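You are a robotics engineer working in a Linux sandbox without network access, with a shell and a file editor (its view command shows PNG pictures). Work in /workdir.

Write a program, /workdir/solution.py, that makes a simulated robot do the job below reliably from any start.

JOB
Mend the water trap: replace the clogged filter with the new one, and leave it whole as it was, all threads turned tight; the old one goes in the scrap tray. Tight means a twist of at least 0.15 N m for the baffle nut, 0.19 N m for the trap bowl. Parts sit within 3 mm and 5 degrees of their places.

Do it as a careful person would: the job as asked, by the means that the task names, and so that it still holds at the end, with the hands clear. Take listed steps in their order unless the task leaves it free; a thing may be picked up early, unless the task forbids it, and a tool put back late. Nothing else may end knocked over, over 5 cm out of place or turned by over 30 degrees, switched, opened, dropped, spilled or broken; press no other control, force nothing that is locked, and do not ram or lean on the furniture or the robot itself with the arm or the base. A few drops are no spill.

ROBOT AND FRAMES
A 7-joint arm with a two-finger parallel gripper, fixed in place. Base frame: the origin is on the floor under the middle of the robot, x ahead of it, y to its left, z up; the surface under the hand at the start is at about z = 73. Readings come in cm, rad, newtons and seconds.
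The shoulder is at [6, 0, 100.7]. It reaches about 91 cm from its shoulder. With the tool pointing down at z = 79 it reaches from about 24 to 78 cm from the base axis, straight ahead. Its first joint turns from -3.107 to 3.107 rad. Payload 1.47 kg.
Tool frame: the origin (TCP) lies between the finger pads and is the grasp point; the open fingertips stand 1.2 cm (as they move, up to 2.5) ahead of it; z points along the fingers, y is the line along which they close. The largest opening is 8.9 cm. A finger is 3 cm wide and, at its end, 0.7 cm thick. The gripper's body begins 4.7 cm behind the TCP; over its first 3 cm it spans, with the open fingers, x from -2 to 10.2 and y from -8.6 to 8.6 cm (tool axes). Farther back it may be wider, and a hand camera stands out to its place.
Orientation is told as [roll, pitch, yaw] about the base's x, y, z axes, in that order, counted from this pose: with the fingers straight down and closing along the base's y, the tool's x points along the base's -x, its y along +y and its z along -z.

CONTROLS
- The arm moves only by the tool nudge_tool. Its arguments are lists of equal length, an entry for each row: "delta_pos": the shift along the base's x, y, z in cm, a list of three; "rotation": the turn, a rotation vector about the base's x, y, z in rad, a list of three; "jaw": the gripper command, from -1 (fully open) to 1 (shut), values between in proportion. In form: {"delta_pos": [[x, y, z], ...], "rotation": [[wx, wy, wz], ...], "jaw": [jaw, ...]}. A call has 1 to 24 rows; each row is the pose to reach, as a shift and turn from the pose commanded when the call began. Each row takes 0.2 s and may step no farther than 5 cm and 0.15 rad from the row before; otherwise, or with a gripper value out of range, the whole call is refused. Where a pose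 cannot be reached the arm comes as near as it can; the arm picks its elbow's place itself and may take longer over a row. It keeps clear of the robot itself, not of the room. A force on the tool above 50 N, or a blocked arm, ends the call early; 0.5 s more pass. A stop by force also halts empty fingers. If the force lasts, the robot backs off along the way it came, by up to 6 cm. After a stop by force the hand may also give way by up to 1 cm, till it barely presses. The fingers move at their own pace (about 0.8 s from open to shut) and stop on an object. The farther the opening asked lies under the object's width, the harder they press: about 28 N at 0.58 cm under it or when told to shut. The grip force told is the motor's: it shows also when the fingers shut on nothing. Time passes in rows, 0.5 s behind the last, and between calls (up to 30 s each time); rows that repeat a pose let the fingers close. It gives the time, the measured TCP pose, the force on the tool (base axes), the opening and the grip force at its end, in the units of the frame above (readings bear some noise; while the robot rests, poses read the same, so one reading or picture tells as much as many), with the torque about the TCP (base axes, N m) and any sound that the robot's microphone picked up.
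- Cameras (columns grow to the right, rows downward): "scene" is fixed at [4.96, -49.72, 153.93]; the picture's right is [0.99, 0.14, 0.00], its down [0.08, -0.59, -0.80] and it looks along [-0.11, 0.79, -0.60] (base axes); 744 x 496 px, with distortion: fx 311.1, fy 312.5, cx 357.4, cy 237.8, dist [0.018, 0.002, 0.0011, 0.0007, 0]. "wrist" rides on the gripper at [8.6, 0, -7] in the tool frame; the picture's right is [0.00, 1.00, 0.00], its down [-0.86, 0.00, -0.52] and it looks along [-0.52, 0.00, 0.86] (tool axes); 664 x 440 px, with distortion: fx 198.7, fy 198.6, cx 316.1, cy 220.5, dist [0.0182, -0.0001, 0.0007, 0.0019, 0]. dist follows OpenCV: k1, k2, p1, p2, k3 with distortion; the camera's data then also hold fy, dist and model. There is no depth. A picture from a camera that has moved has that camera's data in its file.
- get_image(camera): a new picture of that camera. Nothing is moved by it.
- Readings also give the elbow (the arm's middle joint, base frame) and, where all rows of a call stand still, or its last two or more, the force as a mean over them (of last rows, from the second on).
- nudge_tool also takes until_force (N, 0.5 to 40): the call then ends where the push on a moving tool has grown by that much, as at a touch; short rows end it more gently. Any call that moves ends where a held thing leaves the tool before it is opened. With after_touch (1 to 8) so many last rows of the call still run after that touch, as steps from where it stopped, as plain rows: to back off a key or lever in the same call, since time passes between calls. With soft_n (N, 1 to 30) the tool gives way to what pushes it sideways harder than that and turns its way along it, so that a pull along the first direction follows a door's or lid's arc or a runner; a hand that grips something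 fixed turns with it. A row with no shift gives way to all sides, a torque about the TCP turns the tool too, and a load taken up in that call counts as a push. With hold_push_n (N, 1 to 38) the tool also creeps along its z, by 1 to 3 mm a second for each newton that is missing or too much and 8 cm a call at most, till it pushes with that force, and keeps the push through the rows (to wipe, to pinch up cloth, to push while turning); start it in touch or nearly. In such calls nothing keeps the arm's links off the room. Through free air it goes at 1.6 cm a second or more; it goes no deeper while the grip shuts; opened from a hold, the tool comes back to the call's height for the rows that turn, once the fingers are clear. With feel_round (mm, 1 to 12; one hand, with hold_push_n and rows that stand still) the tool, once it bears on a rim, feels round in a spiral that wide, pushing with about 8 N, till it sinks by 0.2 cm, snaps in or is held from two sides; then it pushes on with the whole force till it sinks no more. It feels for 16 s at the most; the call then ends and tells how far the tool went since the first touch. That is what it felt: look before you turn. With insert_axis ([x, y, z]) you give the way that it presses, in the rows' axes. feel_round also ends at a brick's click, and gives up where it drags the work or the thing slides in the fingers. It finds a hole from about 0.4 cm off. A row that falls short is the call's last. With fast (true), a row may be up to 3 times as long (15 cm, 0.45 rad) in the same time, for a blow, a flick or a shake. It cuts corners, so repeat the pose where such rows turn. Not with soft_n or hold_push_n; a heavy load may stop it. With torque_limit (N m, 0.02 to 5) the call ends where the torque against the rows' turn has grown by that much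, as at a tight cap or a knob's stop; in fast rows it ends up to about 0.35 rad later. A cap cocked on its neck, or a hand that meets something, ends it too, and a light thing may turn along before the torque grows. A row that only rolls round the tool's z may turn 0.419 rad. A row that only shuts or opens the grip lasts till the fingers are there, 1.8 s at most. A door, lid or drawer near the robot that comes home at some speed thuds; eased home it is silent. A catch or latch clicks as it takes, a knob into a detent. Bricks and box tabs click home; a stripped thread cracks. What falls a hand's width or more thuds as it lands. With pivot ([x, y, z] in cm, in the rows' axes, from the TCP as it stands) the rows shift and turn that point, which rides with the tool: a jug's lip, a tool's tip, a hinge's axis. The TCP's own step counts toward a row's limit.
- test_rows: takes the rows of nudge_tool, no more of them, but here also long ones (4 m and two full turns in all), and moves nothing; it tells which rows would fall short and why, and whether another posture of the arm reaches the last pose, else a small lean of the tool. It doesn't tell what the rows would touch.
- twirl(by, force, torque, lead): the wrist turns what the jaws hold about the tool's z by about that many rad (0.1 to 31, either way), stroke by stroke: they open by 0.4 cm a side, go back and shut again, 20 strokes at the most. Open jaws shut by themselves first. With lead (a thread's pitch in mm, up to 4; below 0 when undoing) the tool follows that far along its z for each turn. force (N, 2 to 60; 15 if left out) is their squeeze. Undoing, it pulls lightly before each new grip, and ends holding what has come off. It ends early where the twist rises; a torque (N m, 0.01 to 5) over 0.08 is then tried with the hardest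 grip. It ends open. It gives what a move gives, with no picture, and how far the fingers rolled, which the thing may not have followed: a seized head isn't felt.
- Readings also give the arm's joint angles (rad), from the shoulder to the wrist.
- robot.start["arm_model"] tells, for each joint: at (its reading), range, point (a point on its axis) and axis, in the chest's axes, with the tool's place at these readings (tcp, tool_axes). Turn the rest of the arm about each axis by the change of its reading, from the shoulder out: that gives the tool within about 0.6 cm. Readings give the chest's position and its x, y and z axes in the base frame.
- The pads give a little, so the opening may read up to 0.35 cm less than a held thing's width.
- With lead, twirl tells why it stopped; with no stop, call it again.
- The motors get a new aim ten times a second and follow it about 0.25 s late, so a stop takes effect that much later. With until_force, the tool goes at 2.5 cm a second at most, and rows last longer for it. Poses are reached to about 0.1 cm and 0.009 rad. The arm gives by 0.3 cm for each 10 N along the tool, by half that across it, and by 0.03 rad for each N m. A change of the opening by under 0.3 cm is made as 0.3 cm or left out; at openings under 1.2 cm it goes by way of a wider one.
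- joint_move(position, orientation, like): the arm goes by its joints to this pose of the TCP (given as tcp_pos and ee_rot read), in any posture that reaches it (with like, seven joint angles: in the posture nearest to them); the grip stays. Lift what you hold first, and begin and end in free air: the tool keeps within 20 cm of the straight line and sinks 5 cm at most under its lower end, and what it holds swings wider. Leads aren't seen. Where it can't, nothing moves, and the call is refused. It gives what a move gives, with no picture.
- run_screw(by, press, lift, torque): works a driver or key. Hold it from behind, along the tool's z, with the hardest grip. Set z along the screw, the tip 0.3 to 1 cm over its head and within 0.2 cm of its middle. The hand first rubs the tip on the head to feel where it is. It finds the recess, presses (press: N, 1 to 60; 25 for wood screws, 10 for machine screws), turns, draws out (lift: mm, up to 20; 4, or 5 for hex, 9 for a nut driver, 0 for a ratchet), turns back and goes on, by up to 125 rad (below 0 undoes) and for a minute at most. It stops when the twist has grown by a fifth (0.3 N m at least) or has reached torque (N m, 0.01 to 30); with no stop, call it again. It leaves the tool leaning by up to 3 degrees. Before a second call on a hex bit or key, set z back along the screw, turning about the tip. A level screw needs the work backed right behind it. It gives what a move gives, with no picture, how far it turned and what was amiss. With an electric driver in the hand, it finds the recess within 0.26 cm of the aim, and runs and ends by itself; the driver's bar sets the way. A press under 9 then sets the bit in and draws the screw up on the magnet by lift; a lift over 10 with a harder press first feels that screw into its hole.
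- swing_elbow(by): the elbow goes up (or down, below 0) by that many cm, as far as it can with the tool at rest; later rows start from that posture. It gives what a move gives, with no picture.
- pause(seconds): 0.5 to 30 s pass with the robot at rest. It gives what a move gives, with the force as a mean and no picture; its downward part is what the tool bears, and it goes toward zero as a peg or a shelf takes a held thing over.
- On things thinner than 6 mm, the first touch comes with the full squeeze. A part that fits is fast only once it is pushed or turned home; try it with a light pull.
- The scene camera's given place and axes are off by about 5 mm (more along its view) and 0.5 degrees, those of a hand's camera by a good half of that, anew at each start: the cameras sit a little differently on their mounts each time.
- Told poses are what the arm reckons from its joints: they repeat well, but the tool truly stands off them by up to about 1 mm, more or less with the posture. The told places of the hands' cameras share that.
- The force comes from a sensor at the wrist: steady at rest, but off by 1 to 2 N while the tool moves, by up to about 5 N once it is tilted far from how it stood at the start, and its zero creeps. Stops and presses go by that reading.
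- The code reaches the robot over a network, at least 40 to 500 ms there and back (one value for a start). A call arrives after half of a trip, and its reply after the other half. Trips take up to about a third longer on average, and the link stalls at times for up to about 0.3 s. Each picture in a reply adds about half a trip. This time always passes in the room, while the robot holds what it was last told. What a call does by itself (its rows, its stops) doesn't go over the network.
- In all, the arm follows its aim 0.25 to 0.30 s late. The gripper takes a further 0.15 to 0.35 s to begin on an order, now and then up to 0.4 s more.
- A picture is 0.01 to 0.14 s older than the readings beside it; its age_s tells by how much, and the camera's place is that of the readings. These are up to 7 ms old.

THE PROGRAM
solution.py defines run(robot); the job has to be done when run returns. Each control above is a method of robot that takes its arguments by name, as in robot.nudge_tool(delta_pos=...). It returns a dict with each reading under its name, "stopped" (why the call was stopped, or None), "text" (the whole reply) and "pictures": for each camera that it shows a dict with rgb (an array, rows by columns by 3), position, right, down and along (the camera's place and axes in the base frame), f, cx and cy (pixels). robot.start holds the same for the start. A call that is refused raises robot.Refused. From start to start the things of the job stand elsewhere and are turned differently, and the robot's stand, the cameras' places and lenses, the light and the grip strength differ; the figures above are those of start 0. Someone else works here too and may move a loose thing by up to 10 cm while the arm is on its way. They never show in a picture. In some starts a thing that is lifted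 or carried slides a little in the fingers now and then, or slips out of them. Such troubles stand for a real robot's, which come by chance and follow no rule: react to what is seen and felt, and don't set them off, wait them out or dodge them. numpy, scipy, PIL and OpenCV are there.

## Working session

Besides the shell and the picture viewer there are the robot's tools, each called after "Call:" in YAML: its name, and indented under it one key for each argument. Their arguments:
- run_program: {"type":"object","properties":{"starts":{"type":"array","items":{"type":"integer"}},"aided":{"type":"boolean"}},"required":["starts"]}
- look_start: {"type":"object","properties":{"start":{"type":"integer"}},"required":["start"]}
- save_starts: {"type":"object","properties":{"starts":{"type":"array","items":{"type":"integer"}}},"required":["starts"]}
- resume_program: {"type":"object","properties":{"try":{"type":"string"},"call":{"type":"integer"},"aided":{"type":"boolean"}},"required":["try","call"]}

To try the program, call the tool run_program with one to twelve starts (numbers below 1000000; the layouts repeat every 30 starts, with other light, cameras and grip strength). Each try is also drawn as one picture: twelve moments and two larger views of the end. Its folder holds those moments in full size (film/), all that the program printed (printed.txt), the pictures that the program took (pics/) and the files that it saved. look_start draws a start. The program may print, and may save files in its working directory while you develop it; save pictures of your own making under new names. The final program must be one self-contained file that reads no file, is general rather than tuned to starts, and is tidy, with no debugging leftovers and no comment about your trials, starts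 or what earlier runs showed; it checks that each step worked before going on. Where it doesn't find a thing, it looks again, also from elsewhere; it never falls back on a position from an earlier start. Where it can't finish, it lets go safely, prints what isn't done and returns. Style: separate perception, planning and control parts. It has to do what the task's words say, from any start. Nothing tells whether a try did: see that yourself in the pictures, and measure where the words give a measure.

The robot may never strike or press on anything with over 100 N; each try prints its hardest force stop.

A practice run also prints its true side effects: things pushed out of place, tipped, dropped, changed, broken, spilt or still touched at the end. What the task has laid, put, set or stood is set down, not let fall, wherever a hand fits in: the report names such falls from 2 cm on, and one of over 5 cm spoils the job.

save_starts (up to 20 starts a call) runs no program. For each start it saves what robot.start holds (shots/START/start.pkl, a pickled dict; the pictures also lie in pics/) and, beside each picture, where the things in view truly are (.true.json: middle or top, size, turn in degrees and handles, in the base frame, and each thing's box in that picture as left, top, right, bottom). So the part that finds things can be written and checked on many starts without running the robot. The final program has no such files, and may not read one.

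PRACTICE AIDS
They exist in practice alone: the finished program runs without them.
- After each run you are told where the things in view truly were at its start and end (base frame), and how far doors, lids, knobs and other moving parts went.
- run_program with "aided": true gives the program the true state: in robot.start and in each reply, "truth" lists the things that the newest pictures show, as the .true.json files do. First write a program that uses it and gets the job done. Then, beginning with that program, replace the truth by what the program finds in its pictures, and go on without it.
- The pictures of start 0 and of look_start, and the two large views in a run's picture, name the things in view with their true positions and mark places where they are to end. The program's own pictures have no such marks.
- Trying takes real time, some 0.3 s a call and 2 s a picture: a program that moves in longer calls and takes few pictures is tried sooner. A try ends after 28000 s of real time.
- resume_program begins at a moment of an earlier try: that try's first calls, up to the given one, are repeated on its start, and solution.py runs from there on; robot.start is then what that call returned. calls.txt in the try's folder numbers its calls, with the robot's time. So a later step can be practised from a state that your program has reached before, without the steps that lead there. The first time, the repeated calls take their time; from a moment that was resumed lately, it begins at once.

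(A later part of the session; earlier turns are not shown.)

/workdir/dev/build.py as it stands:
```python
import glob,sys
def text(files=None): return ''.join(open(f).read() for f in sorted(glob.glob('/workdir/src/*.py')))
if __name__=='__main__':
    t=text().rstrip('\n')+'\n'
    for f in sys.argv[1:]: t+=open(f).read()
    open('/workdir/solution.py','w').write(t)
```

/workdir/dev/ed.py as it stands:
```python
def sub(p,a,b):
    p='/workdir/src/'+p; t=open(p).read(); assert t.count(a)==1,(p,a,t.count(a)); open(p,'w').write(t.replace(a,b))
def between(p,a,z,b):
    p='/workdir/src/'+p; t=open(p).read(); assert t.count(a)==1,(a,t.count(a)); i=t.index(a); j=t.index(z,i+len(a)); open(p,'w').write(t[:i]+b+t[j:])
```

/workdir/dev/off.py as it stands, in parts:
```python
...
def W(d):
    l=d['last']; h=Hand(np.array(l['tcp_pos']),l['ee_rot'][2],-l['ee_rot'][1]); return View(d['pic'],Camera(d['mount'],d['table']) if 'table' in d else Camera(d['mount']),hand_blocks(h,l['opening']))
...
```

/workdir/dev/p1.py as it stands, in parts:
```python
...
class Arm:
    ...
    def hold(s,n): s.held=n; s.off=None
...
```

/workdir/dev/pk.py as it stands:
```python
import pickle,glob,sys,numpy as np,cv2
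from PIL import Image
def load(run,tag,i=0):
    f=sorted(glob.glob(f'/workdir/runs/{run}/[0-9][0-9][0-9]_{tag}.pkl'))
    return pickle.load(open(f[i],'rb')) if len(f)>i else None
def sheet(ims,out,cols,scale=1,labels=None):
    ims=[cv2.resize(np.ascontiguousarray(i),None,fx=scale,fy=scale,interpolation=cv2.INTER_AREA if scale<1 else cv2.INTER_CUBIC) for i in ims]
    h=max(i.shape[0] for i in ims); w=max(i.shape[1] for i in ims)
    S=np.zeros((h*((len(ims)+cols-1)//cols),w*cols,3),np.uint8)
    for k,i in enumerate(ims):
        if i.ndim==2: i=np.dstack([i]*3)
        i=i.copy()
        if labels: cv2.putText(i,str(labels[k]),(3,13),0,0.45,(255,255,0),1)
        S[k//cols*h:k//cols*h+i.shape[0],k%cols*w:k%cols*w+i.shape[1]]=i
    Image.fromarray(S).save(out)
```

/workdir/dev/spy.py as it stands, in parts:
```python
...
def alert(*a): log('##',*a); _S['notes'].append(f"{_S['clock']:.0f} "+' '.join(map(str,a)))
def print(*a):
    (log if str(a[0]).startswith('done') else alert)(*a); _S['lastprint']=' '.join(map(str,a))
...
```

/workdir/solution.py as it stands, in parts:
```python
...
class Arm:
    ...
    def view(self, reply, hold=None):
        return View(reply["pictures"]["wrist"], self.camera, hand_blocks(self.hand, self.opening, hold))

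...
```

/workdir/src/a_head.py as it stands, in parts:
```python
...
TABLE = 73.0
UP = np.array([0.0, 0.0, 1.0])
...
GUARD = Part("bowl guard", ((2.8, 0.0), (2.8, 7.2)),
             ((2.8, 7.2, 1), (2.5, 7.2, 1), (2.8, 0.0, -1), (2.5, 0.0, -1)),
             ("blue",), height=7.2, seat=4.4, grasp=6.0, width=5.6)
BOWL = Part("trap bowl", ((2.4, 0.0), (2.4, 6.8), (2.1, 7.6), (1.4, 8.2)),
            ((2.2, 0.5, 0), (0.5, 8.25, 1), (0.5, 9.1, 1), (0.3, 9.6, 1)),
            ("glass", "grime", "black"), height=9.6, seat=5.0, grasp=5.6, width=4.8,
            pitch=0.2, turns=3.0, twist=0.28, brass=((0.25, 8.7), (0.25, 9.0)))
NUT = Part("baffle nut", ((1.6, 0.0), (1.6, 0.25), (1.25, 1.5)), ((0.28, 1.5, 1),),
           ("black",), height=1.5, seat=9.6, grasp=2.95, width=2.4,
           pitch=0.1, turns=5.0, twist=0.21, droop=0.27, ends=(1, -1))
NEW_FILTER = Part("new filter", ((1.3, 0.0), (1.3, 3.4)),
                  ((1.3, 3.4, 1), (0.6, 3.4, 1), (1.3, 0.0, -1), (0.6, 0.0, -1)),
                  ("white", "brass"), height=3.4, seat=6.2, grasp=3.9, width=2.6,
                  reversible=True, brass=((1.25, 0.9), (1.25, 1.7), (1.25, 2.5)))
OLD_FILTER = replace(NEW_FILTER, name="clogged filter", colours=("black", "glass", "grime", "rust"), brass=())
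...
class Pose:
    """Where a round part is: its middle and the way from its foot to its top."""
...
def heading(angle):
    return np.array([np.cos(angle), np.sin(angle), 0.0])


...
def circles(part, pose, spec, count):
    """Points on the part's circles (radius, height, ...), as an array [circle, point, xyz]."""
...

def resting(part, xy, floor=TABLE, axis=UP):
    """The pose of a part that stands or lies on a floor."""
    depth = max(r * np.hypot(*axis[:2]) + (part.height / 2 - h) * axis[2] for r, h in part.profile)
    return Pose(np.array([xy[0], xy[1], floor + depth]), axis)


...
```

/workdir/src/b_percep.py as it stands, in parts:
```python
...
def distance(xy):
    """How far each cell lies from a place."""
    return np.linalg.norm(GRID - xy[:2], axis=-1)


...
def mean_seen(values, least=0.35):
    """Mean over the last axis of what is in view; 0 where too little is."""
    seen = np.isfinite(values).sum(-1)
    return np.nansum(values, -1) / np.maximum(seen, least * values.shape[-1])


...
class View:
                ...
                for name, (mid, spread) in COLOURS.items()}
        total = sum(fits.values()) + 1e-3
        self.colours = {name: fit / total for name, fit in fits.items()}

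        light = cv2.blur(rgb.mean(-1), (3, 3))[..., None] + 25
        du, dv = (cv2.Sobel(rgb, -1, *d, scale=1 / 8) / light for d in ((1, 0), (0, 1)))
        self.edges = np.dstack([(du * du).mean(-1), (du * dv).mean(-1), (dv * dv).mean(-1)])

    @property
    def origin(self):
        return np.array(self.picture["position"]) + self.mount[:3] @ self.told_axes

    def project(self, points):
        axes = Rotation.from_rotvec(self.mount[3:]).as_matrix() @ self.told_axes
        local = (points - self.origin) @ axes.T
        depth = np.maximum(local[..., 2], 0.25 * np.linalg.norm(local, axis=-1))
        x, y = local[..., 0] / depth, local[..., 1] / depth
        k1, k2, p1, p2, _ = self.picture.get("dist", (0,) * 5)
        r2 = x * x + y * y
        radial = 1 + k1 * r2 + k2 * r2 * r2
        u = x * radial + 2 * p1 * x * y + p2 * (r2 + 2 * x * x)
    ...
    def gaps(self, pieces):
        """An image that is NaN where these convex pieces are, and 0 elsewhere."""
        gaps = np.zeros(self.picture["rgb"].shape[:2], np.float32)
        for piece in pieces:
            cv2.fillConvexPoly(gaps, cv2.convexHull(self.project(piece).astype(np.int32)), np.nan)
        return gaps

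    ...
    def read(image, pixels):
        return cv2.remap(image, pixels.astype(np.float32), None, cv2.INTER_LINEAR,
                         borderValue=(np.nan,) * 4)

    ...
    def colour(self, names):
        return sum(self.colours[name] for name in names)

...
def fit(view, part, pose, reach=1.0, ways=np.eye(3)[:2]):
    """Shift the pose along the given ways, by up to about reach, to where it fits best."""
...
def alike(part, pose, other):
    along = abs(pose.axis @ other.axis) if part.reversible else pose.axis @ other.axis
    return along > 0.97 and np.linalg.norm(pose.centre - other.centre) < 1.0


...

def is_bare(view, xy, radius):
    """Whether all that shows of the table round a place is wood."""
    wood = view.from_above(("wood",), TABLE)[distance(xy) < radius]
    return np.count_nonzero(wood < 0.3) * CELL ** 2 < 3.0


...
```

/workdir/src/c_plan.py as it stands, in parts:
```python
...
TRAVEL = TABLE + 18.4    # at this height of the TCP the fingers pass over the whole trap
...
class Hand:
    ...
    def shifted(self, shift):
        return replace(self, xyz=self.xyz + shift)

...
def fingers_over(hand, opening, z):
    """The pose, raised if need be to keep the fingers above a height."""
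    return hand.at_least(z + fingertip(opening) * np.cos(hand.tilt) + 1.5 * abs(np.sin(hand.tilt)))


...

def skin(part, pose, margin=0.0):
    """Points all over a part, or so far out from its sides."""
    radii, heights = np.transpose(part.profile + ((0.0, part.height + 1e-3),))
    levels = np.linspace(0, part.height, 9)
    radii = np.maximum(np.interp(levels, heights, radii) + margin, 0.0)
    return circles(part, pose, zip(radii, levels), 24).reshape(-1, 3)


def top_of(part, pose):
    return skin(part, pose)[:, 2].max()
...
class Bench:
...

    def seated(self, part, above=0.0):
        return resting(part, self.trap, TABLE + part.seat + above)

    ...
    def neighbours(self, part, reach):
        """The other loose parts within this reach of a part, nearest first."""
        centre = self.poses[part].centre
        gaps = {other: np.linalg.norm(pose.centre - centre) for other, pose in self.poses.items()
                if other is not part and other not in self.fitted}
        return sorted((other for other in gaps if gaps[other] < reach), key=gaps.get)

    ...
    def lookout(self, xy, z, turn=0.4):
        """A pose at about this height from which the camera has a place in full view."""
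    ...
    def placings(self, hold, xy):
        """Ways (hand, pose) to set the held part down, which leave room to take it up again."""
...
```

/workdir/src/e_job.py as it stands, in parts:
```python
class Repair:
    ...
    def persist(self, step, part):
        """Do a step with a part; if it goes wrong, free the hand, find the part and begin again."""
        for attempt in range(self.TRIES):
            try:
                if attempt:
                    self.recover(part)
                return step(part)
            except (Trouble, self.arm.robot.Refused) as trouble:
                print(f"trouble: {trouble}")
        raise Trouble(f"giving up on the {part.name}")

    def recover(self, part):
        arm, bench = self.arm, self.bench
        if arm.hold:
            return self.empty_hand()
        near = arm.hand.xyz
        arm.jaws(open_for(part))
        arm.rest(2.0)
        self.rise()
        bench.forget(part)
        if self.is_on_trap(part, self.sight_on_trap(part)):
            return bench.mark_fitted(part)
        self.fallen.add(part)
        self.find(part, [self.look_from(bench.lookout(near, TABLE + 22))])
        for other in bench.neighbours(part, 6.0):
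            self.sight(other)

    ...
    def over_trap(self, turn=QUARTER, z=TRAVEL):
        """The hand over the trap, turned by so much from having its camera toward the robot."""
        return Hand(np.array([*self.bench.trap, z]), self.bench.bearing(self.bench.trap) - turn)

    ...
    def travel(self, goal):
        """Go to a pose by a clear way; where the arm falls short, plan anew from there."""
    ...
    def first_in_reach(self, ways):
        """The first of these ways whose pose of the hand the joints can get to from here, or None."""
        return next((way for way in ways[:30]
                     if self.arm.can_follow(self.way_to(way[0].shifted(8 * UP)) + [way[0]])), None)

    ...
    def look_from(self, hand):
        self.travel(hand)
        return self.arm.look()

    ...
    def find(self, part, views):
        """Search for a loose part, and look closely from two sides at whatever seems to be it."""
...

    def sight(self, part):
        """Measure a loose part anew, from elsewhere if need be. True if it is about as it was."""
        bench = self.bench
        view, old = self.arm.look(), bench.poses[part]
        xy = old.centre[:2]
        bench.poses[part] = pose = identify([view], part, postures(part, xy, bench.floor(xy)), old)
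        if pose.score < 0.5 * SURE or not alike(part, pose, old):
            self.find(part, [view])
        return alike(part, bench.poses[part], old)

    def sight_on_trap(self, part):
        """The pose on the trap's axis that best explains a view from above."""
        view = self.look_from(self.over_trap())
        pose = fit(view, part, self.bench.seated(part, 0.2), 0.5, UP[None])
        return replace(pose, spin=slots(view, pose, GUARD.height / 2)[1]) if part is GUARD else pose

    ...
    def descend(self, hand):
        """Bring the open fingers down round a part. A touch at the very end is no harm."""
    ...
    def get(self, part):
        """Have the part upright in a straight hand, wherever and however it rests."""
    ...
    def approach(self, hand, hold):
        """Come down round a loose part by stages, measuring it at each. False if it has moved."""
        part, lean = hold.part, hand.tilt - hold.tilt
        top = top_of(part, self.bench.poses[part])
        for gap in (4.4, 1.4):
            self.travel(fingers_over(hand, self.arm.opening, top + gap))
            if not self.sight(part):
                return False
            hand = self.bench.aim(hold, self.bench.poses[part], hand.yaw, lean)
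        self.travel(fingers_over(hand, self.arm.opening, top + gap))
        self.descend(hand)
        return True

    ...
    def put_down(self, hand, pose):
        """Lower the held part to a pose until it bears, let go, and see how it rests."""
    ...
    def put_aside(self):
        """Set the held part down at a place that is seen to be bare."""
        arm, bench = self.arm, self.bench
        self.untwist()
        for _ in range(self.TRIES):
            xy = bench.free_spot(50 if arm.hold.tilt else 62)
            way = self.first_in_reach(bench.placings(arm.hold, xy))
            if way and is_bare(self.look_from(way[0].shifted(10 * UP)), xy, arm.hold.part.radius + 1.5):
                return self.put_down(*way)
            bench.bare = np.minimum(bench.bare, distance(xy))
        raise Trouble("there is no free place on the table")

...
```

View /tmp/m304.png

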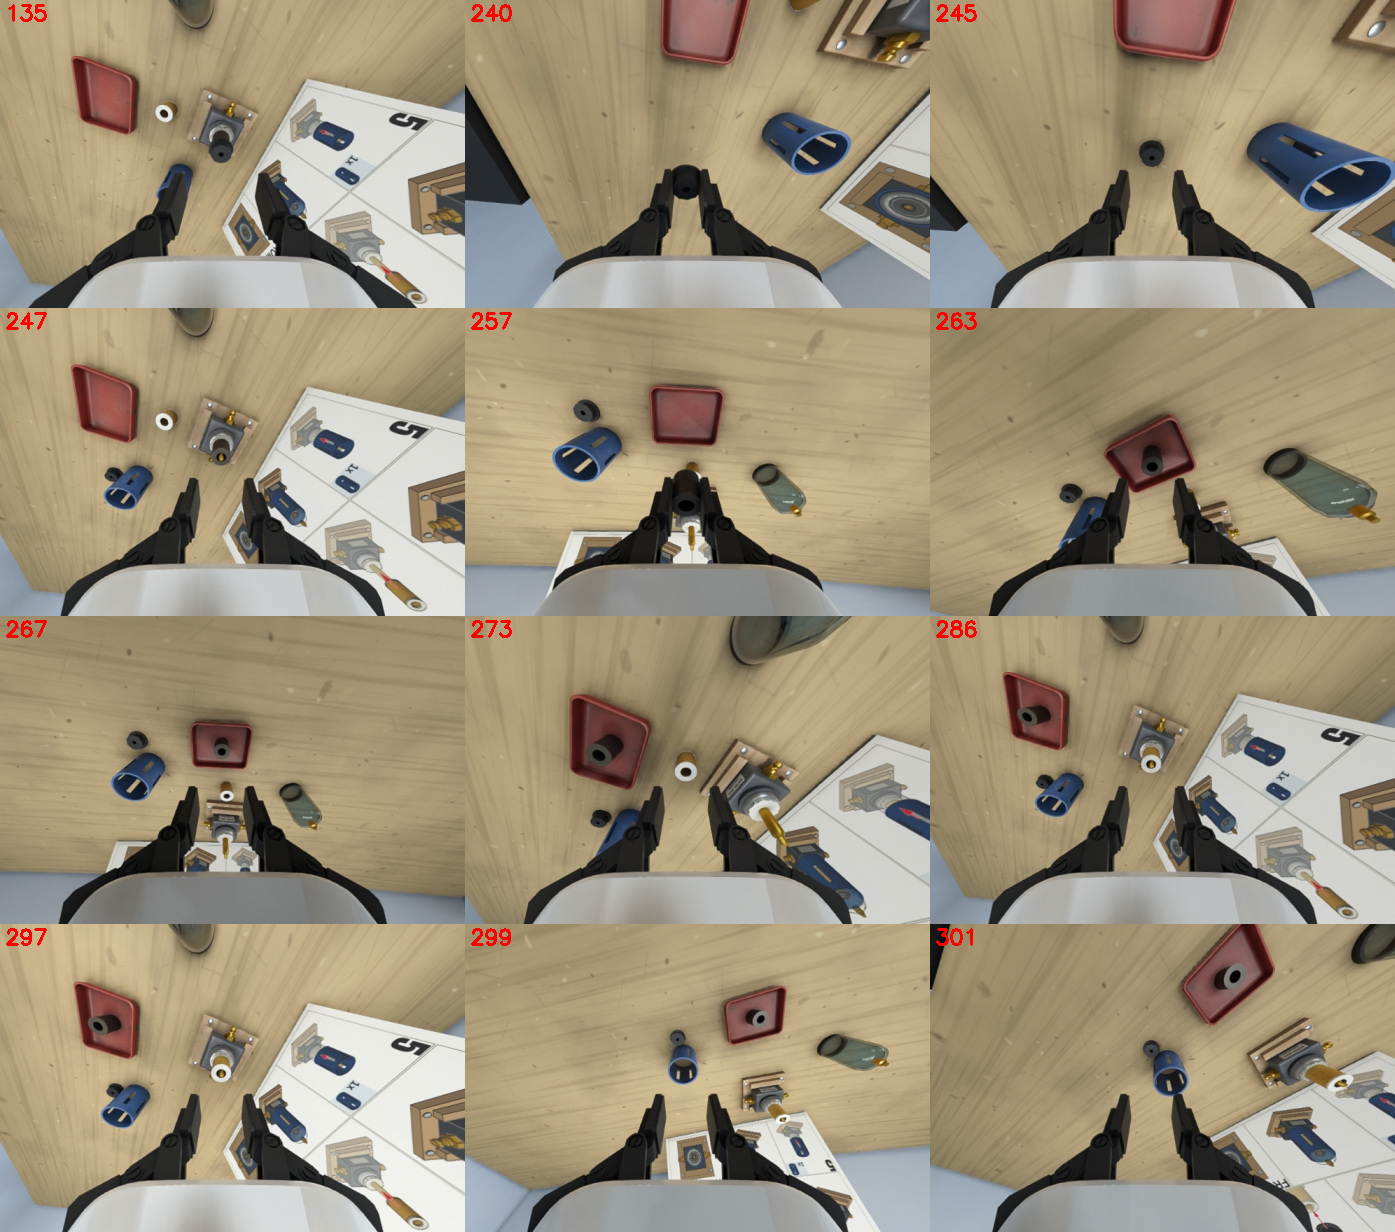

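```bash
cd /workdir; grep -h "MOVED scrap tray" runs/*/log.txt | cut -c1-200 | head; cat > dev/e15.py <<'EOF'
exec(open('/workdir/dev/off.py').read())
import sys,collections
P={p.name:p for p in (GUARD,BOWL,NUT,NEW_FILTER,OLD_FILTER)}
rng=np.random.default_rng(0)
rows=[]
fs=[f for f in sorted(glob.glob('/workdir/runs/03[3-5]_start*/*.pkl')) if 'sight' in f.split('/')[-1]]
print(len(fs))
for f in fs[int(sys.argv[1])::2]:
    d=pickle.load(open(f,'rb'))
    if not d['truth'] or d['hold']: continue
    v=W(d)
    for t in d['truth']:
        if t['name'] not in P or 'centre' not in t or t['tilt']>3: continue
        p=P[t['name']]; c=np.array(t['centre'])
        if c[2]>TABLE+p.height/2+0.7: continue
        for moved in (0,1):
            a=rng.uniform(0,6.3); r=rng.uniform(5,10) if moved else 0.4
            px=v.project(skin(p,Pose(c+r*heading(a))))[None]
            wood=v.read(v.colours['wood'],px)[0]; own=v.read(v.colour(p.colours),px)[0]
            rows.append((f,p.name,moved,np.isfinite(wood).mean(),float(mean_seen(wood,0.5)),float(mean_seen(own,1e-3)),np.linalg.norm(c-v.origin)))
pickle.dump(rows,open(f'/tmp/gone{sys.argv[1]}.pkl','wb'))
EOF
(timeout 560 python3 dev/e15.py 0 & timeout 560 python3 dev/e15.py 1; wait)
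```

```text
 410.0 ## MOVED scrap tray [55.9, 20.7, 74.1] -> [55.4, 20.6, 74.1] tilt 0 tcp [59.48, 20.43, 88.04] ['scrap.cloggedfilter']
 463.3 ## MOVED scrap tray [46.1, 20.0, 74.1] -> [47.3, 20.8, 74.1] tilt 0 tcp [51.35, 16.51, 76.92] ['pick_up.cloggedfilter']
 467.6 ## MOVED scrap tray [47.3, 20.8, 78.1] -> [35.8, 33.3, 84.0] tilt 1 tcp [41.43, 34.64, 86.87] ['put_aside']
 494.1 ## MOVED scrap tray [35.8, 33.3, 74.1] -> [47.5, 15.1, 85.1] tilt 1 tcp [50.08, 20.27, 87.99] ['scrap.cloggedfilter']
 496.5 ## MOVED scrap tray [47.4, 15.1, 85.1] -> [41.5, 14.8, 99.2] tilt 0 tcp [43.99, 20.06, 102.0] ['find_tray']
 502.2 ## MOVED scrap tray [41.5, 14.8, 99.2] -> [57.7, 25.9, 99.1] tilt 1 tcp [58.14, 20.08, 101.92] ['find_tray']
 508.1 ## MOVED scrap tray [57.6, 25.9, 99.1] -> [45.3, 37.4, 99.2] tilt 0 tcp [46.61, 43.08, 102.06] ['find_tray']
 509.1 ## MOVED scrap tray [45.3, 37.4, 99.2] -> [45.4, 38.4, 99.2] tilt 1 tcp [45.96, 44.19, 101.99] ['find_tray']
 513.7 ## MOVED scrap tray [45.4, 38.4, 99.2] -> [37.1, -7.0, 99.3] tilt 0 tcp [42.1, -4.0, 102.06] ['find_tray']
 518.2 ## MOVED scrap tray [37.1, -7.0, 99.3] -> [57.6, 38.4, 99.1] tilt 1 tcp [62.4, 35.07, 102.01] ['find_tray']
831
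831
```

```bash
cd /workdir; grep -H "MOVED scrap tray" runs/*/log.txt | cut -d: -f1 | sort | uniq -c; python3 -c "
import pickle,numpy as np
R=pickle.load(open('/tmp/gone0.pkl','rb'))+pickle.load(open('/tmp/gone1.pkl','rb'))
for n in sorted({r[1] for r in R}):
  for m in (0,1):
    a=np.array([r[3:] for r in R if r[1]==n and r[2]==m])
    print(n,m,len(a),'wood pct',np.percentile(a[:,1],[5,25,50,95,99,100]).round(2),' >.6',(a[:,1]>.6).mean().round(3),'>.7',(a[:,1]>.7).mean().round(3),'>.8',(a[:,1]>.8).mean().round(3))
for r in sorted([r for r in R if not r[2]],key=lambda r:-r[4])[:12]: print(r[0][14:],r[1],np.round(r[3:],2))
"
```

```text
      1 runs/026_start90/log.txt
     30 runs/030_start71/log.txt
      4 runs/030_start72/log.txt
      4 runs/030_start75/log.txt
      1 runs/037_start182/log.txt
      1 runs/037_start208/log.txt
baffle nut 0 369 wood pct [0.   0.03 0.24 0.37 0.46 0.58]  >.6 0.0 >.7 0.0 >.8 0.0
baffle nut 1 369 wood pct [0.   0.   0.94 0.96 0.96 0.96]  >.6 0.659 >.7 0.626 >.8 0.596
bowl guard 0 725 wood pct [0.   0.01 0.09 0.24 0.34 0.45]  >.6 0.0 >.7 0.0 >.8 0.0
bowl guard 1 725 wood pct [0.   0.17 0.61 0.95 0.96 0.96]  >.6 0.51 >.7 0.414 >.8 0.288
clogged filter 0 528 wood pct [0.   0.   0.   0.01 0.03 0.03]  >.6 0.0 >.7 0.0 >.8 0.0
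clogged filter 1 528 wood pct [0.   0.25 0.71 0.95 0.96 0.96]  >.6 0.583 >.7 0.506 >.8 0.447
new filter 0 439 wood pct [0.   0.09 0.2  0.33 0.44 0.49]  >.6 0.0 >.7 0.0 >.8 0.0
new filter 1 439 wood pct [0.   0.01 0.68 0.96 0.96 0.96]  >.6 0.535 >.7 0.492 >.8 0.442
trap bowl 0 548 wood pct [0.   0.07 0.25 0.42 0.53 0.62]  >.6 0.004 >.7 0.0 >.8 0.0
trap bowl 1 548 wood pct [0.   0.   0.68 0.96 0.96 0.96]  >.6 0.542 >.7 0.482 >.8 0.403
033_start85/032_refit.bafflenut-sight_on_trap.bafflenut.pkl trap bowl [ 0.5   0.62  0.26 21.06]
034_start139/033_refit.bafflenut-sight_on_trap.bafflenut.pkl trap bowl [ 0.39  0.6   0.14 21.79]
035_start72/027_put_down-sight.newfilter.pkl baffle nut [ 0.43  0.58  0.04 28.68]
033_start85/029_refit.newfilter-sight_on_trap.newfilter.pkl trap bowl [ 0.49  0.57  0.32 21.06]
034_start139/016_take_off.bafflenut-sight_on_trap.bafflenut.pkl trap bowl [ 0.37  0.56  0.16 21.81]
033_start75/026_refit.newfilter-sight_on_trap.newfilter.pkl trap bowl [ 0.62  0.54  0.34 22.  ]
034_start139/019_take_off.cloggedfilter-sight_on_trap.cloggedfilter.pkl trap bowl [ 0.36  0.54  0.16 21.77]
033_start108/027_approach-sight.newfilter.pkl baffle nut [ 0.52  0.53  0.29 19.92]
033_start75/029_refit.bafflenut-sight_on_trap.bafflenut.pkl trap bowl [ 0.61  0.53  0.34 22.05]
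033_start85/021_recover.cloggedfilter-sight_on_trap.cloggedfilter.pkl trap bowl [ 0.45  0.53  0.32 21.1 ]
034_start147/024_approach-sight.newfilter.pkl trap bowl [ 0.32  0.5   0.12 14.09]
035_start164/019_take_off.cloggedfilter-sight_on_trap.cloggedfilter.pkl trap bowl [ 0.67  0.5   0.36 21.08]
```

```bash
cd /workdir; cp -r src dev/src_v1; cat > /tmp/ed1.py <<'EOF'
import sys; sys.path.insert(0,'/workdir/dev')
from ed import *
skin='''def skin(part, pose, margin=0.0):
    """Points all over a part, or so far out from its sides."""
    radii, heights = np.transpose(part.profile + ((0.0, part.height + 1e-3),))
    levels = np.linspace(0, part.height, 9)
    radii = np.maximum(np.interp(levels, heights, radii) + margin, 0.0)
    return circles(part, pose, zip(radii, levels), 24).reshape(-1, 3)


'''
sub('c_plan.py',skin,'')
sub('a_head.py','def resting(part',skin+'def resting(part')
sub('b_percep.py','def is_bare(view','''def has_left(view, part, pose):
    """Whether the table shows where a part should be."""
    wood = view.read(view.colours["wood"], view.project(skin(part, pose)[None]))
    return mean_seen(wood[0], 0.5) > 0.6


def is_bare(view''')
sub('c_plan.py','''    def seated(self, part, above=0.0):''','''    @property
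    def loose(self):
        return [part for part in self.poses if part not in self.fitted]

    def seated(self, part, above=0.0):''')
sub('c_plan.py','''        gaps = {other: np.linalg.norm(pose.centre - centre) for other, pose in self.poses.items()
                if other is not part and other not in self.fitted}
        return sorted((other for other in gaps if gaps[other] < reach), key=gaps.get)''',
'''        gaps = {other: np.linalg.norm(self.poses[other].centre - centre) for other in self.loose}
        return sorted((other for other in gaps if other is not part and gaps[other] < reach), key=gaps.get)''')
sub('e_job.py','''                if attempt:
                    self.recover(part)''','''                if attempt or part not in self.bench.poses:
                    self.recover(part)''')
sub('e_job.py','''        for other in bench.neighbours(part, 6.0):
            self.sight(other)''','''        for other in bench.neighbours(part, 20.0):
            self.travel(bench.lookout(bench.poses[other].centre, TRAVEL))
            self.sight(other)''')
sub('e_job.py','''    def sight(self, part):
        """Measure a loose part anew, from elsewhere if need be. True if it is about as it was."""''',
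'''    def keep_track(self, view):
        """Find again the loose parts that a view shows to have left their places. True if none has."""
        gone = [part for part in self.bench.loose if has_left(view, part, self.bench.poses[part])]
        for part in gone:
            self.find(part, [view])
        return not gone

    def sight(self, part):
        """Measure a loose part anew, from elsewhere if need be. True if all is about as it was."""''')
sub('e_job.py','''        return alike(part, bench.poses[part], old)''','''        return self.keep_track(view) and alike(part, bench.poses[part], old)''')
sub('e_job.py','''        view = self.look_from(self.over_trap())
        pose = fit(''','''        view = self.look_from(self.over_trap())
        self.keep_track(view)
        pose = fit(''')
sub('e_job.py','''measuring it at each. False if it has moved."""''','''measuring it at each. False if anything has moved."""''')
sub('e_job.py','''        for gap in (4.4, 1.4):
            self.travel(fingers_over(hand, self.arm.opening, top + gap))''','''        for z in (max(top + 4.4, TABLE + BOWL.height + 1.4), top + 1.4):
            self.travel(fingers_over(hand, self.arm.opening, z))''')
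sub('e_job.py','''        self.travel(fingers_over(hand, self.arm.opening, top + gap))
        self.descend(hand)''','''        self.travel(fingers_over(hand, self.arm.opening, z))
        self.descend(hand)''')
sub('e_job.py','''        """Set the held part down at a place that is seen to be bare."""''','''        """Set the held part down at a place that is seen to be bare. One that fails is struck off."""''')
sub('e_job.py','''            way = self.first_in_reach(bench.placings(arm.hold, xy))
            if way and is_bare(self.look_from(way[0].shifted(10 * UP)), xy, arm.hold.part.radius + 1.5):
                return self.put_down(*way)
            bench.bare = np.minimum(bench.bare, distance(xy))
''','''            bare, bench.bare = bench.bare, np.minimum(bench.bare, distance(xy))
            way = self.first_in_reach(bench.placings(arm.hold, xy))
            if way and is_bare(self.look_from(way[0].shifted(10 * UP)), xy, arm.hold.part.radius + 1.5):
                self.put_down(*way)
                bench.bare = bare
                return
''')
EOF
python3 /tmp/ed1.py; diff -r dev/src_v1 src | grep -c '^[<>]'; python3 dev/build.py; awk 'length>110' solution.py; python3 -m pyflakes solution.py 2>&1 | head; python3 dev/build.py dev/spy.py; python3 -c "import ast;ast.parse(open('solution.py').read())"; grep -n "keep_track" dev/spy.py
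```

```text
64
python3.13: No module named pyflakes
```

```bash
cd /workdir; cat >> dev/spy.py <<'EOF'
_hl=has_left
def has_left(view,part,pose):
    r=_hl(view,part,pose)
    if r: alert('has_left',part.name,pose.centre,'true',(_S['T'].get(part.name) or {}).get('centre'),_S['tag'][-3:])
    return r
EOF
python3 dev/build.py dev/spy.py
```

```text
(no output)
```

Call:
run_program:
  starts: [304,64,72,97,85,302]
  aided: true

```text
start 304: the program ran to its end; ended at 925 s after 457 calls; force stops 0; side effects: none; picture: runs/039_start304/film.png
truly, at the start (base frame, cm): new filter middle [54.5, 24.2, 74.7], turned 123.0 degrees; baffle nut middle [64.0, 25.0, 83.3], turned -90.0 degrees; trap bowl middle [64.0, 25.0, 82.8], turned -90.0 degrees; bowl guard middle [64.0, 25.0, 81.0], turned -90.0 degrees; clogged filter middle [64.0, 25.0, 80.9], turned -90.0 degrees; scrap tray top [45.1, 21.9, 73.4], turned 93.0 degrees; scrap tray middle [45.1, 21.9, 74.1], turned 93.0 degrees
truly, at the end (base frame, cm): new filter middle [64.0, 25.1, 80.9], turned 120.0 degrees; baffle nut middle [64.0, 25.0, 83.3], turned -5.0 degrees; trap bowl middle [64.0, 25.0, 82.8], turned -81.0 degrees; bowl guard middle [64.0, 25.0, 81.0], turned -90.0 degrees; clogged filter middle [45.0, 22.0, 75.1], turned -47.0 degrees; scrap tray top [45.1, 21.9, 73.4], turned 93.0 degrees; scrap tray middle [45.1, 21.9, 74.1], turned 93.0 degrees
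503 slide baffle nut [0.06 0.05 0.22] tilt 0 tcp [63.93, 24.93, 87.85]
510 slide baffle nut [-0.34 -0.07 -0.15] tilt 0 tcp [64.26, 24.96, 86.0]
730 slide trap bowl [-0.05 -0.03 -0.45] tilt 1 tcp [64.0, 24.97, 85.16]
END done: check the scrap tray 924.9 calls 457 cpu 27

start 64: the program ran to its end; ended at 914 s after 478 calls; force stops 0; side effects: none; picture: runs/039_start64/film.png
truly, at the start (base frame, cm): new filter middle [54.5, 24.2, 74.7], turned 123.0 degrees; baffle nut middle [64.0, 25.0, 83.3], turned -90.0 degrees; trap bowl middle [64.0, 25.0, 82.8], turned -90.0 degrees; bowl guard middle [64.0, 25.0, 81.0], turned -90.0 degrees; clogged filter middle [64.0, 25.0, 80.9], turned -90.0 degrees; scrap tray top [45.1, 21.9, 73.4], turned 93.0 degrees; scrap tray middle [45.1, 21.9, 74.1], turned 93.0 degrees
truly, at the end (base frame, cm): new filter middle [64.1, 25.0, 80.9], turned 151.0 degrees; baffle nut middle [64.0, 25.0, 83.3], turned 8.0 degrees; trap bowl middle [64.0, 25.0, 82.8], turned -79.0 degrees; bowl guard middle [64.0, 25.0, 81.0], turned -91.0 degrees; clogged filter middle [45.0, 21.9, 75.1], turned -48.0 degrees; scrap tray top [45.1, 21.9, 73.4], turned 93.0 degrees; scrap tray middle [45.1, 21.9, 74.1], turned 93.0 degrees
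443 MOVED new filter [54.5, 24.2, 74.7] -> [53.6, 33.7, 74.7] tilt 0 tcp [54.44, 24.25, 80.15] ['approach']
469 MOVED new filter [53.6, 33.7, 74.7] -> [53.0, 33.8, 74.7] tilt 0 tcp [53.08, 34.74, 76.97] ['pick_up.newfilter']
485 ['lower_onto_trap.newfilter'] stopped in row 4: it sank and bears again, or is held from two sides; the commanded pose is now the measured one ['the tool went since the first touch: [-0.27, 0.54, -3.95]']
END done: check the scrap tray 914.4 calls 478 cpu 31

start 72: the program ran to its end; ended at 988 s after 498 calls; force stops 0; side effects: none; picture: runs/039_start72/film.png
truly, at the start (base frame, cm): new filter middle [76.5, 23.5, 74.7], turned 177.0 degrees; baffle nut middle [69.0, 20.0, 83.3], turned -90.0 degrees; trap bowl middle [69.0, 20.0, 82.8], turned -90.0 degrees; bowl guard middle [69.0, 20.0, 81.0], turned -90.0 degrees; scrap tray top [51.2, 20.0, 73.4], turned -90.0 degrees
truly, at the end (base frame, cm): new filter middle [69.1, 20.0, 80.9], turned 104.0 degrees; baffle nut middle [69.0, 20.0, 83.3], turned 4.0 degrees; trap bowl middle [69.0, 20.0, 82.8], turned -81.0 degrees; bowl guard middle [69.0, 20.0, 81.0], turned -89.0 degrees; clogged filter middle [50.9, 20.0, 75.1], turned -44.0 degrees; scrap tray top [51.2, 20.0, 73.4], turned -90.0 degrees; scrap tray middle [51.2, 20.0, 74.1], turned -90.0 degrees
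68 trouble: the bowl guard slipped out of the fingers
119 slide bowl guard [ 0.03 -0.05 -0.69] tilt 0 tcp [60.98, 7.98, 94.22]
956 ['lower_onto_trap.bowlguard'] None ['the tool went since the first touch: [-0.22, 0.02, -7.89]']
END done: check the scrap tray 988.0 calls 498 cpu 26

start 97: the program ran to its end; ended at 1053 s after 509 calls; force stops 0; side effects: none; picture: runs/039_start97/film.png
truly, at the start (base frame, cm): new filter middle [82.2, 17.2, 74.7], turned -49.0 degrees; baffle nut middle [69.0, 20.0, 83.3], turned -90.0 degrees; trap bowl middle [69.0, 20.0, 82.8], turned -90.0 degrees; bowl guard middle [69.0, 20.0, 81.0], turned -90.0 degrees; clogged filter middle [69.0, 20.0, 80.9], turned -90.0 degrees; scrap tray top [52.7, 23.1, 73.4], turned -43.0 degrees
truly, at the end (base frame, cm): new filter middle [69.0, 20.1, 80.9], turned 85.0 degrees; baffle nut middle [69.0, 20.0, 83.3], turned 4.0 degrees; trap bowl middle [69.0, 20.0, 82.8], turned -83.0 degrees; bowl guard middle [69.0, 20.0, 81.0], turned -89.0 degrees; clogged filter middle [52.6, 23.1, 75.1], turned -128.0 degrees; scrap tray top [52.7, 23.1, 73.4], turned -43.0 degrees; scrap tray middle [52.7, 23.1, 74.1], turned -43.0 degrees
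585 MOVED baffle nut [55.1, 38.0, 73.7] -> [62.2, 40.3, 73.7] tilt 0 tcp [55.05, 37.91, 78.26] ['approach']
END done: check the scrap tray 1052.9 calls 509 cpu 32

start 85: the program ran to its end; ended at 874 s after 472 calls; force stops 0; side effects: none; picture: runs/039_start85/film.png
truly, at the start (base frame, cm): new filter middle [71.6, 15.5, 74.7], turned 60.0 degrees; baffle nut middle [64.0, 20.0, 83.3], turned -90.0 degrees; trap bowl middle [64.0, 20.0, 82.8], turned -90.0 degrees; bowl guard middle [64.0, 20.0, 81.0], turned -90.0 degrees; clogged filter middle [64.0, 20.0, 80.9], turned -90.0 degrees; scrap tray top [47.1, 22.0, 73.4], turned -73.0 degrees; scrap tray middle [47.1, 22.0, 74.1], turned -73.0 degrees
truly, at the end (base frame, cm): new filter middle [64.0, 20.1, 80.9], turned -4.0 degrees; baffle nut middle [64.0, 20.0, 83.3], turned 5.0 degrees; trap bowl middle [64.0, 20.0, 82.8], turned -84.0 degrees; bowl guard middle [64.0, 20.0, 81.0], turned -89.0 degrees; clogged filter middle [47.0, 22.0, 75.1], turned -31.0 degrees; scrap tray top [47.1, 22.0, 73.4], turned -73.0 degrees; scrap tray middle [47.1, 22.0, 74.1], turned -73.0 degrees
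76 slide bowl guard [ 0.11 -0.02 -0.43] tilt 1 tcp [54.91, 8.51, 93.8]
394 trouble: the clogged filter slipped out of the fingers
END done: check the scrap tray 873.9 calls 472 cpu 25

start 302: the program ran to its end; ended at 945 s after 474 calls; force stops 0; side effects: none; picture: runs/039_start302/film.png
truly, at the start (base frame, cm): new filter middle [53.8, 28.9, 74.7], turned -94.0 degrees; baffle nut middle [64.0, 25.0, 83.3], turned -90.0 degrees; trap bowl middle [64.0, 25.0, 82.8], turned -90.0 degrees; bowl guard middle [64.0, 25.0, 81.0], turned -90.0 degrees; scrap tray top [46.2, 25.0, 73.4], turned -90.0 degrees
truly, at the end (base frame, cm): new filter middle [63.9, 25.0, 80.9], turned -146.0 degrees; baffle nut middle [64.0, 25.0, 83.3], turned 11.0 degrees; trap bowl middle [64.0, 25.0, 82.8], turned -81.0 degrees; bowl guard middle [64.0, 25.0, 81.0], turned -86.0 degrees; clogged filter middle [46.2, 24.9, 75.1], turned -45.0 degrees; scrap tray top [46.2, 25.0, 73.4], turned -90.0 degrees; scrap tray middle [46.2, 25.0, 74.1], turned -90.0 degrees
END done: check the scrap tray 944.5 calls 474 cpu 27
```

```bash
cd /workdir; awk '$1>432 && $1<492' runs/039_start64/log.txt | cut -c1-210
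```

```text
 432.5      230 nudge 2  [45.01, 22.05, 90.06] [0.002, 0.113] F [-0.28, -0.21, -0.12] M -0.02 o 4.15 q7 -2.737  
 432.5 >>>> approach call 231
 439.3      232 nudge 11 {'until_force': 12} [54.3, 24.3, 86.29] [0.005, -1.101] F [-0.3, -0.2, 0.0] M -0.01 o 4.15 q7 -1.459  
 439.3 >>>>> sight.newfilter call 232
 439.3 >>>>>> keep_track call 233
 439.3    = keep_track True
 439.3    = sight True [54.4  24.29 74.7 ] [0. 0. 1.] 1.28 err [-0.1   0.09  0.  ]
 443.0      234 nudge 3 {'until_force': 12} [54.44, 24.25, 80.15] [-0.007, -1.108] F [-0.4, -0.1, 0.0] M 0.0 o 4.15 q7 -1.403  
 443.0 ## MOVED new filter [54.5, 24.2, 74.7] -> [53.6, 33.7, 74.7] tilt 0 tcp [54.44, 24.25, 80.15] ['approach']
 443.0 >>>>> sight.newfilter call 234
 443.0 >>>>>> find.newfilter call 235
 446.2      236 nudge 5  [54.41, 24.23, 91.42] [-0.007, -1.108] F [-0.2, -0.2, -0.1] M -0.01 o 4.15 q7 -1.468  
 448.5      237 nudge 8  [53.43, 33.98, 91.4] [-0.002, -0.277] F [-0.2, -0.3, -0.1] M -0.01 o 4.15 q7 -2.07  
 452.3      239 nudge 14  [53.52, 34.06, 91.36] [0.002, -1.78] F [-0.3, -0.2, 0.0] M 0.0 o 4.15 q7 -0.649  
 452.3    = find None [53.62 33.9  74.7 ] [0. 0. 1.] 1.19 err [0.02 0.2  0.  ]
 452.3 >>>>>> keep_track call 240
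 452.3    = keep_track True
 452.3    = sight False [53.62 33.9  74.7 ] [0. 0. 1.] 1.19 err [0.02 0.2  0.  ]
 452.3    = approach False
 452.3 >>>> approach call 241
 456.7      242 nudge 2 {'until_force': 12} [53.6, 33.85, 86.33] [0.002, -1.738] F [-0.4, -0.3, 0.1] M 0.0 o 4.15 q7 -0.675  
 456.7 >>>>> sight.newfilter call 242
 456.7 >>>>>> keep_track call 243
 456.7    = keep_track True
 456.7    = sight True [53.53 33.82 74.7 ] [0. 0. 1.] 0.33 err [-0.07  0.12  0.  ]
 460.4      244 nudge 3 {'until_force': 12} [53.55, 33.83, 80.19] [0.002, -1.738] F [-0.2, -0.4, 0.0] M 0.0 o 4.15 q7 -0.651  
 460.4 >>>>> sight.newfilter call 244
 460.4 >>>>>> keep_track call 245
 460.4    = keep_track True
 460.4    = sight True [53.09 34.69 74.7 ] [0. 0. 1.] 0.71 err [-0.51  0.99  0.  ]
 462.0      246 nudge 2  [53.11, 34.66, 80.12] [0.002, -1.738] F [-0.4, 0.0, 0.0] M 0.0 o 4.15 q7 -0.634  
 464.0      247 nudge 7 {'until_force': 6} [53.1, 34.79, 76.89] [0.002, -1.738] F [-0.3, -0.3, 0.0] M 0.01 o 4.15 q7 -0.62  
 465.1      248 nudge 2  [53.09, 34.63, 76.95] [0.0, -1.738] F [-0.2, -0.4, -0.1] M 0.0 o 4.15 q7 -0.627  
 466.2      249 nudge 2  [53.08, 34.64, 76.85] [-0.005, -1.738] F [-0.2, -0.3, 0.1] M 0.0 o 4.15 q7 -0.614  
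 467.2      250 nudge 2  [53.04, 34.71, 76.85] [0.002, -1.738] F [-0.3, -0.1, 0.0] M 0.0 o 4.15 q7 -0.62  
 467.2    = approach True
 468.7      251 nudge 2  [53.08, 34.74, 76.97] [0.002, -1.738] F [-0.61, -0.56, 1.16] M -0.01 o 2.6 q7 -0.62  
 468.7 ## MOVED new filter [53.6, 33.7, 74.7] -> [53.0, 33.8, 74.7] tilt 0 tcp [53.08, 34.74, 76.97] ['pick_up.newfilter']
 468.7 >> lower_onto_trap.newfilter call 251
 470.7      252 nudge 5  [53.07, 34.77, 87.37] [0.0, -1.738] F [-0.4, -0.3, -0.8] M -0.01 o 2.6 q7 -0.658  
 470.7   in hand new filter [ 0.97  0.09 -2.27] 0
 472.6      253 nudge 6  [63.98, 25.18, 88.85] [0.0, -1.159] F [-0.3, -0.2, -0.8] M -0.01 o 2.6 q7 -1.442  
 473.6      254 nudge 2  [63.93, 25.3, 88.83] [0.0, -1.159] F [-0.4, -0.2, -0.7] M 0.0 o 2.6 q7 -1.44  
 474.7      255 nudge 2  [63.93, 25.29, 88.84] [0.0, -1.159] F [-0.3, -0.2, -0.7] M 0.0 o 2.6 q7 -1.44  
 477.1      256 nudge 22 {'until_force': 4} [63.94, 25.27, 87.1] [0.0, -1.159] F [0.1, -0.5, 0.3] M 0.0 o 2.6 q7 -1.435 in row 9: the force on the tool changed by as much a 
 484.7      257 nudge 4 {'hold_push_n': 8, 'feel_round': 4, 'insert_axis': [0, 0, -1]} [63.69, 25.85, 83.13] [0.007, -1.162] F [-0.92, -0.13, 4.25] M 0.0 o 2.55 q7 -1.415 in row 4: it sank and bears again, or i
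 484.7 ## ['lower_onto_trap.newfilter'] stopped in row 4: it sank and bears again, or is held from two sides; the commanded pose is now the measured one ['the tool went since the first touch: [-0.27, 0.54, -3.9
 485.9      258 nudge 3 {'until_force': 4} [63.69, 25.86, 83.13] [0.007, -1.161] F [-0.5, -0.5, 0.4] M 0.0 o 2.55 q7 -1.417 in row 3: the force on the tool changed by as much a 
 487.5      259 nudge 2  [63.69, 25.86, 83.13] [0.007, -1.161] F [-0.26, -0.36, 0.03] M 0.0 o 4.2 q7 -1.417  
 489.0      260 nudge 4  [63.71, 25.88, 91.42] [0.007, -1.161] F [-0.5, -0.4, -0.2] M 0.0 o 4.2 q7 -1.436  
 489.0 >> sight_on_trap.newfilter call 260
 490.1      261 nudge 2  [63.95, 25.21, 91.4] [-0.002, -1.161] F [-0.2, -0.1, 0.0] M 0.0 o 4.2 q7 -1.443  
 490.1 >>> keep_track call 262
 490.1    = keep_track True
 490.1    = sight_on_trap Pose(centre=array([63.95, 25.2 , 81.13]), axis=array([0., 0., 1.]), score=0.7397024586103738, spin=0.0)
 490.1 done: fit the new filter
 490.1 > refit.bafflenut call 262
 490.1 >> get.bafflenut call 262
 490.1 >>> make_room.bafflenut call 262
 490.1 >>> pick_up.bafflenut call 263
```

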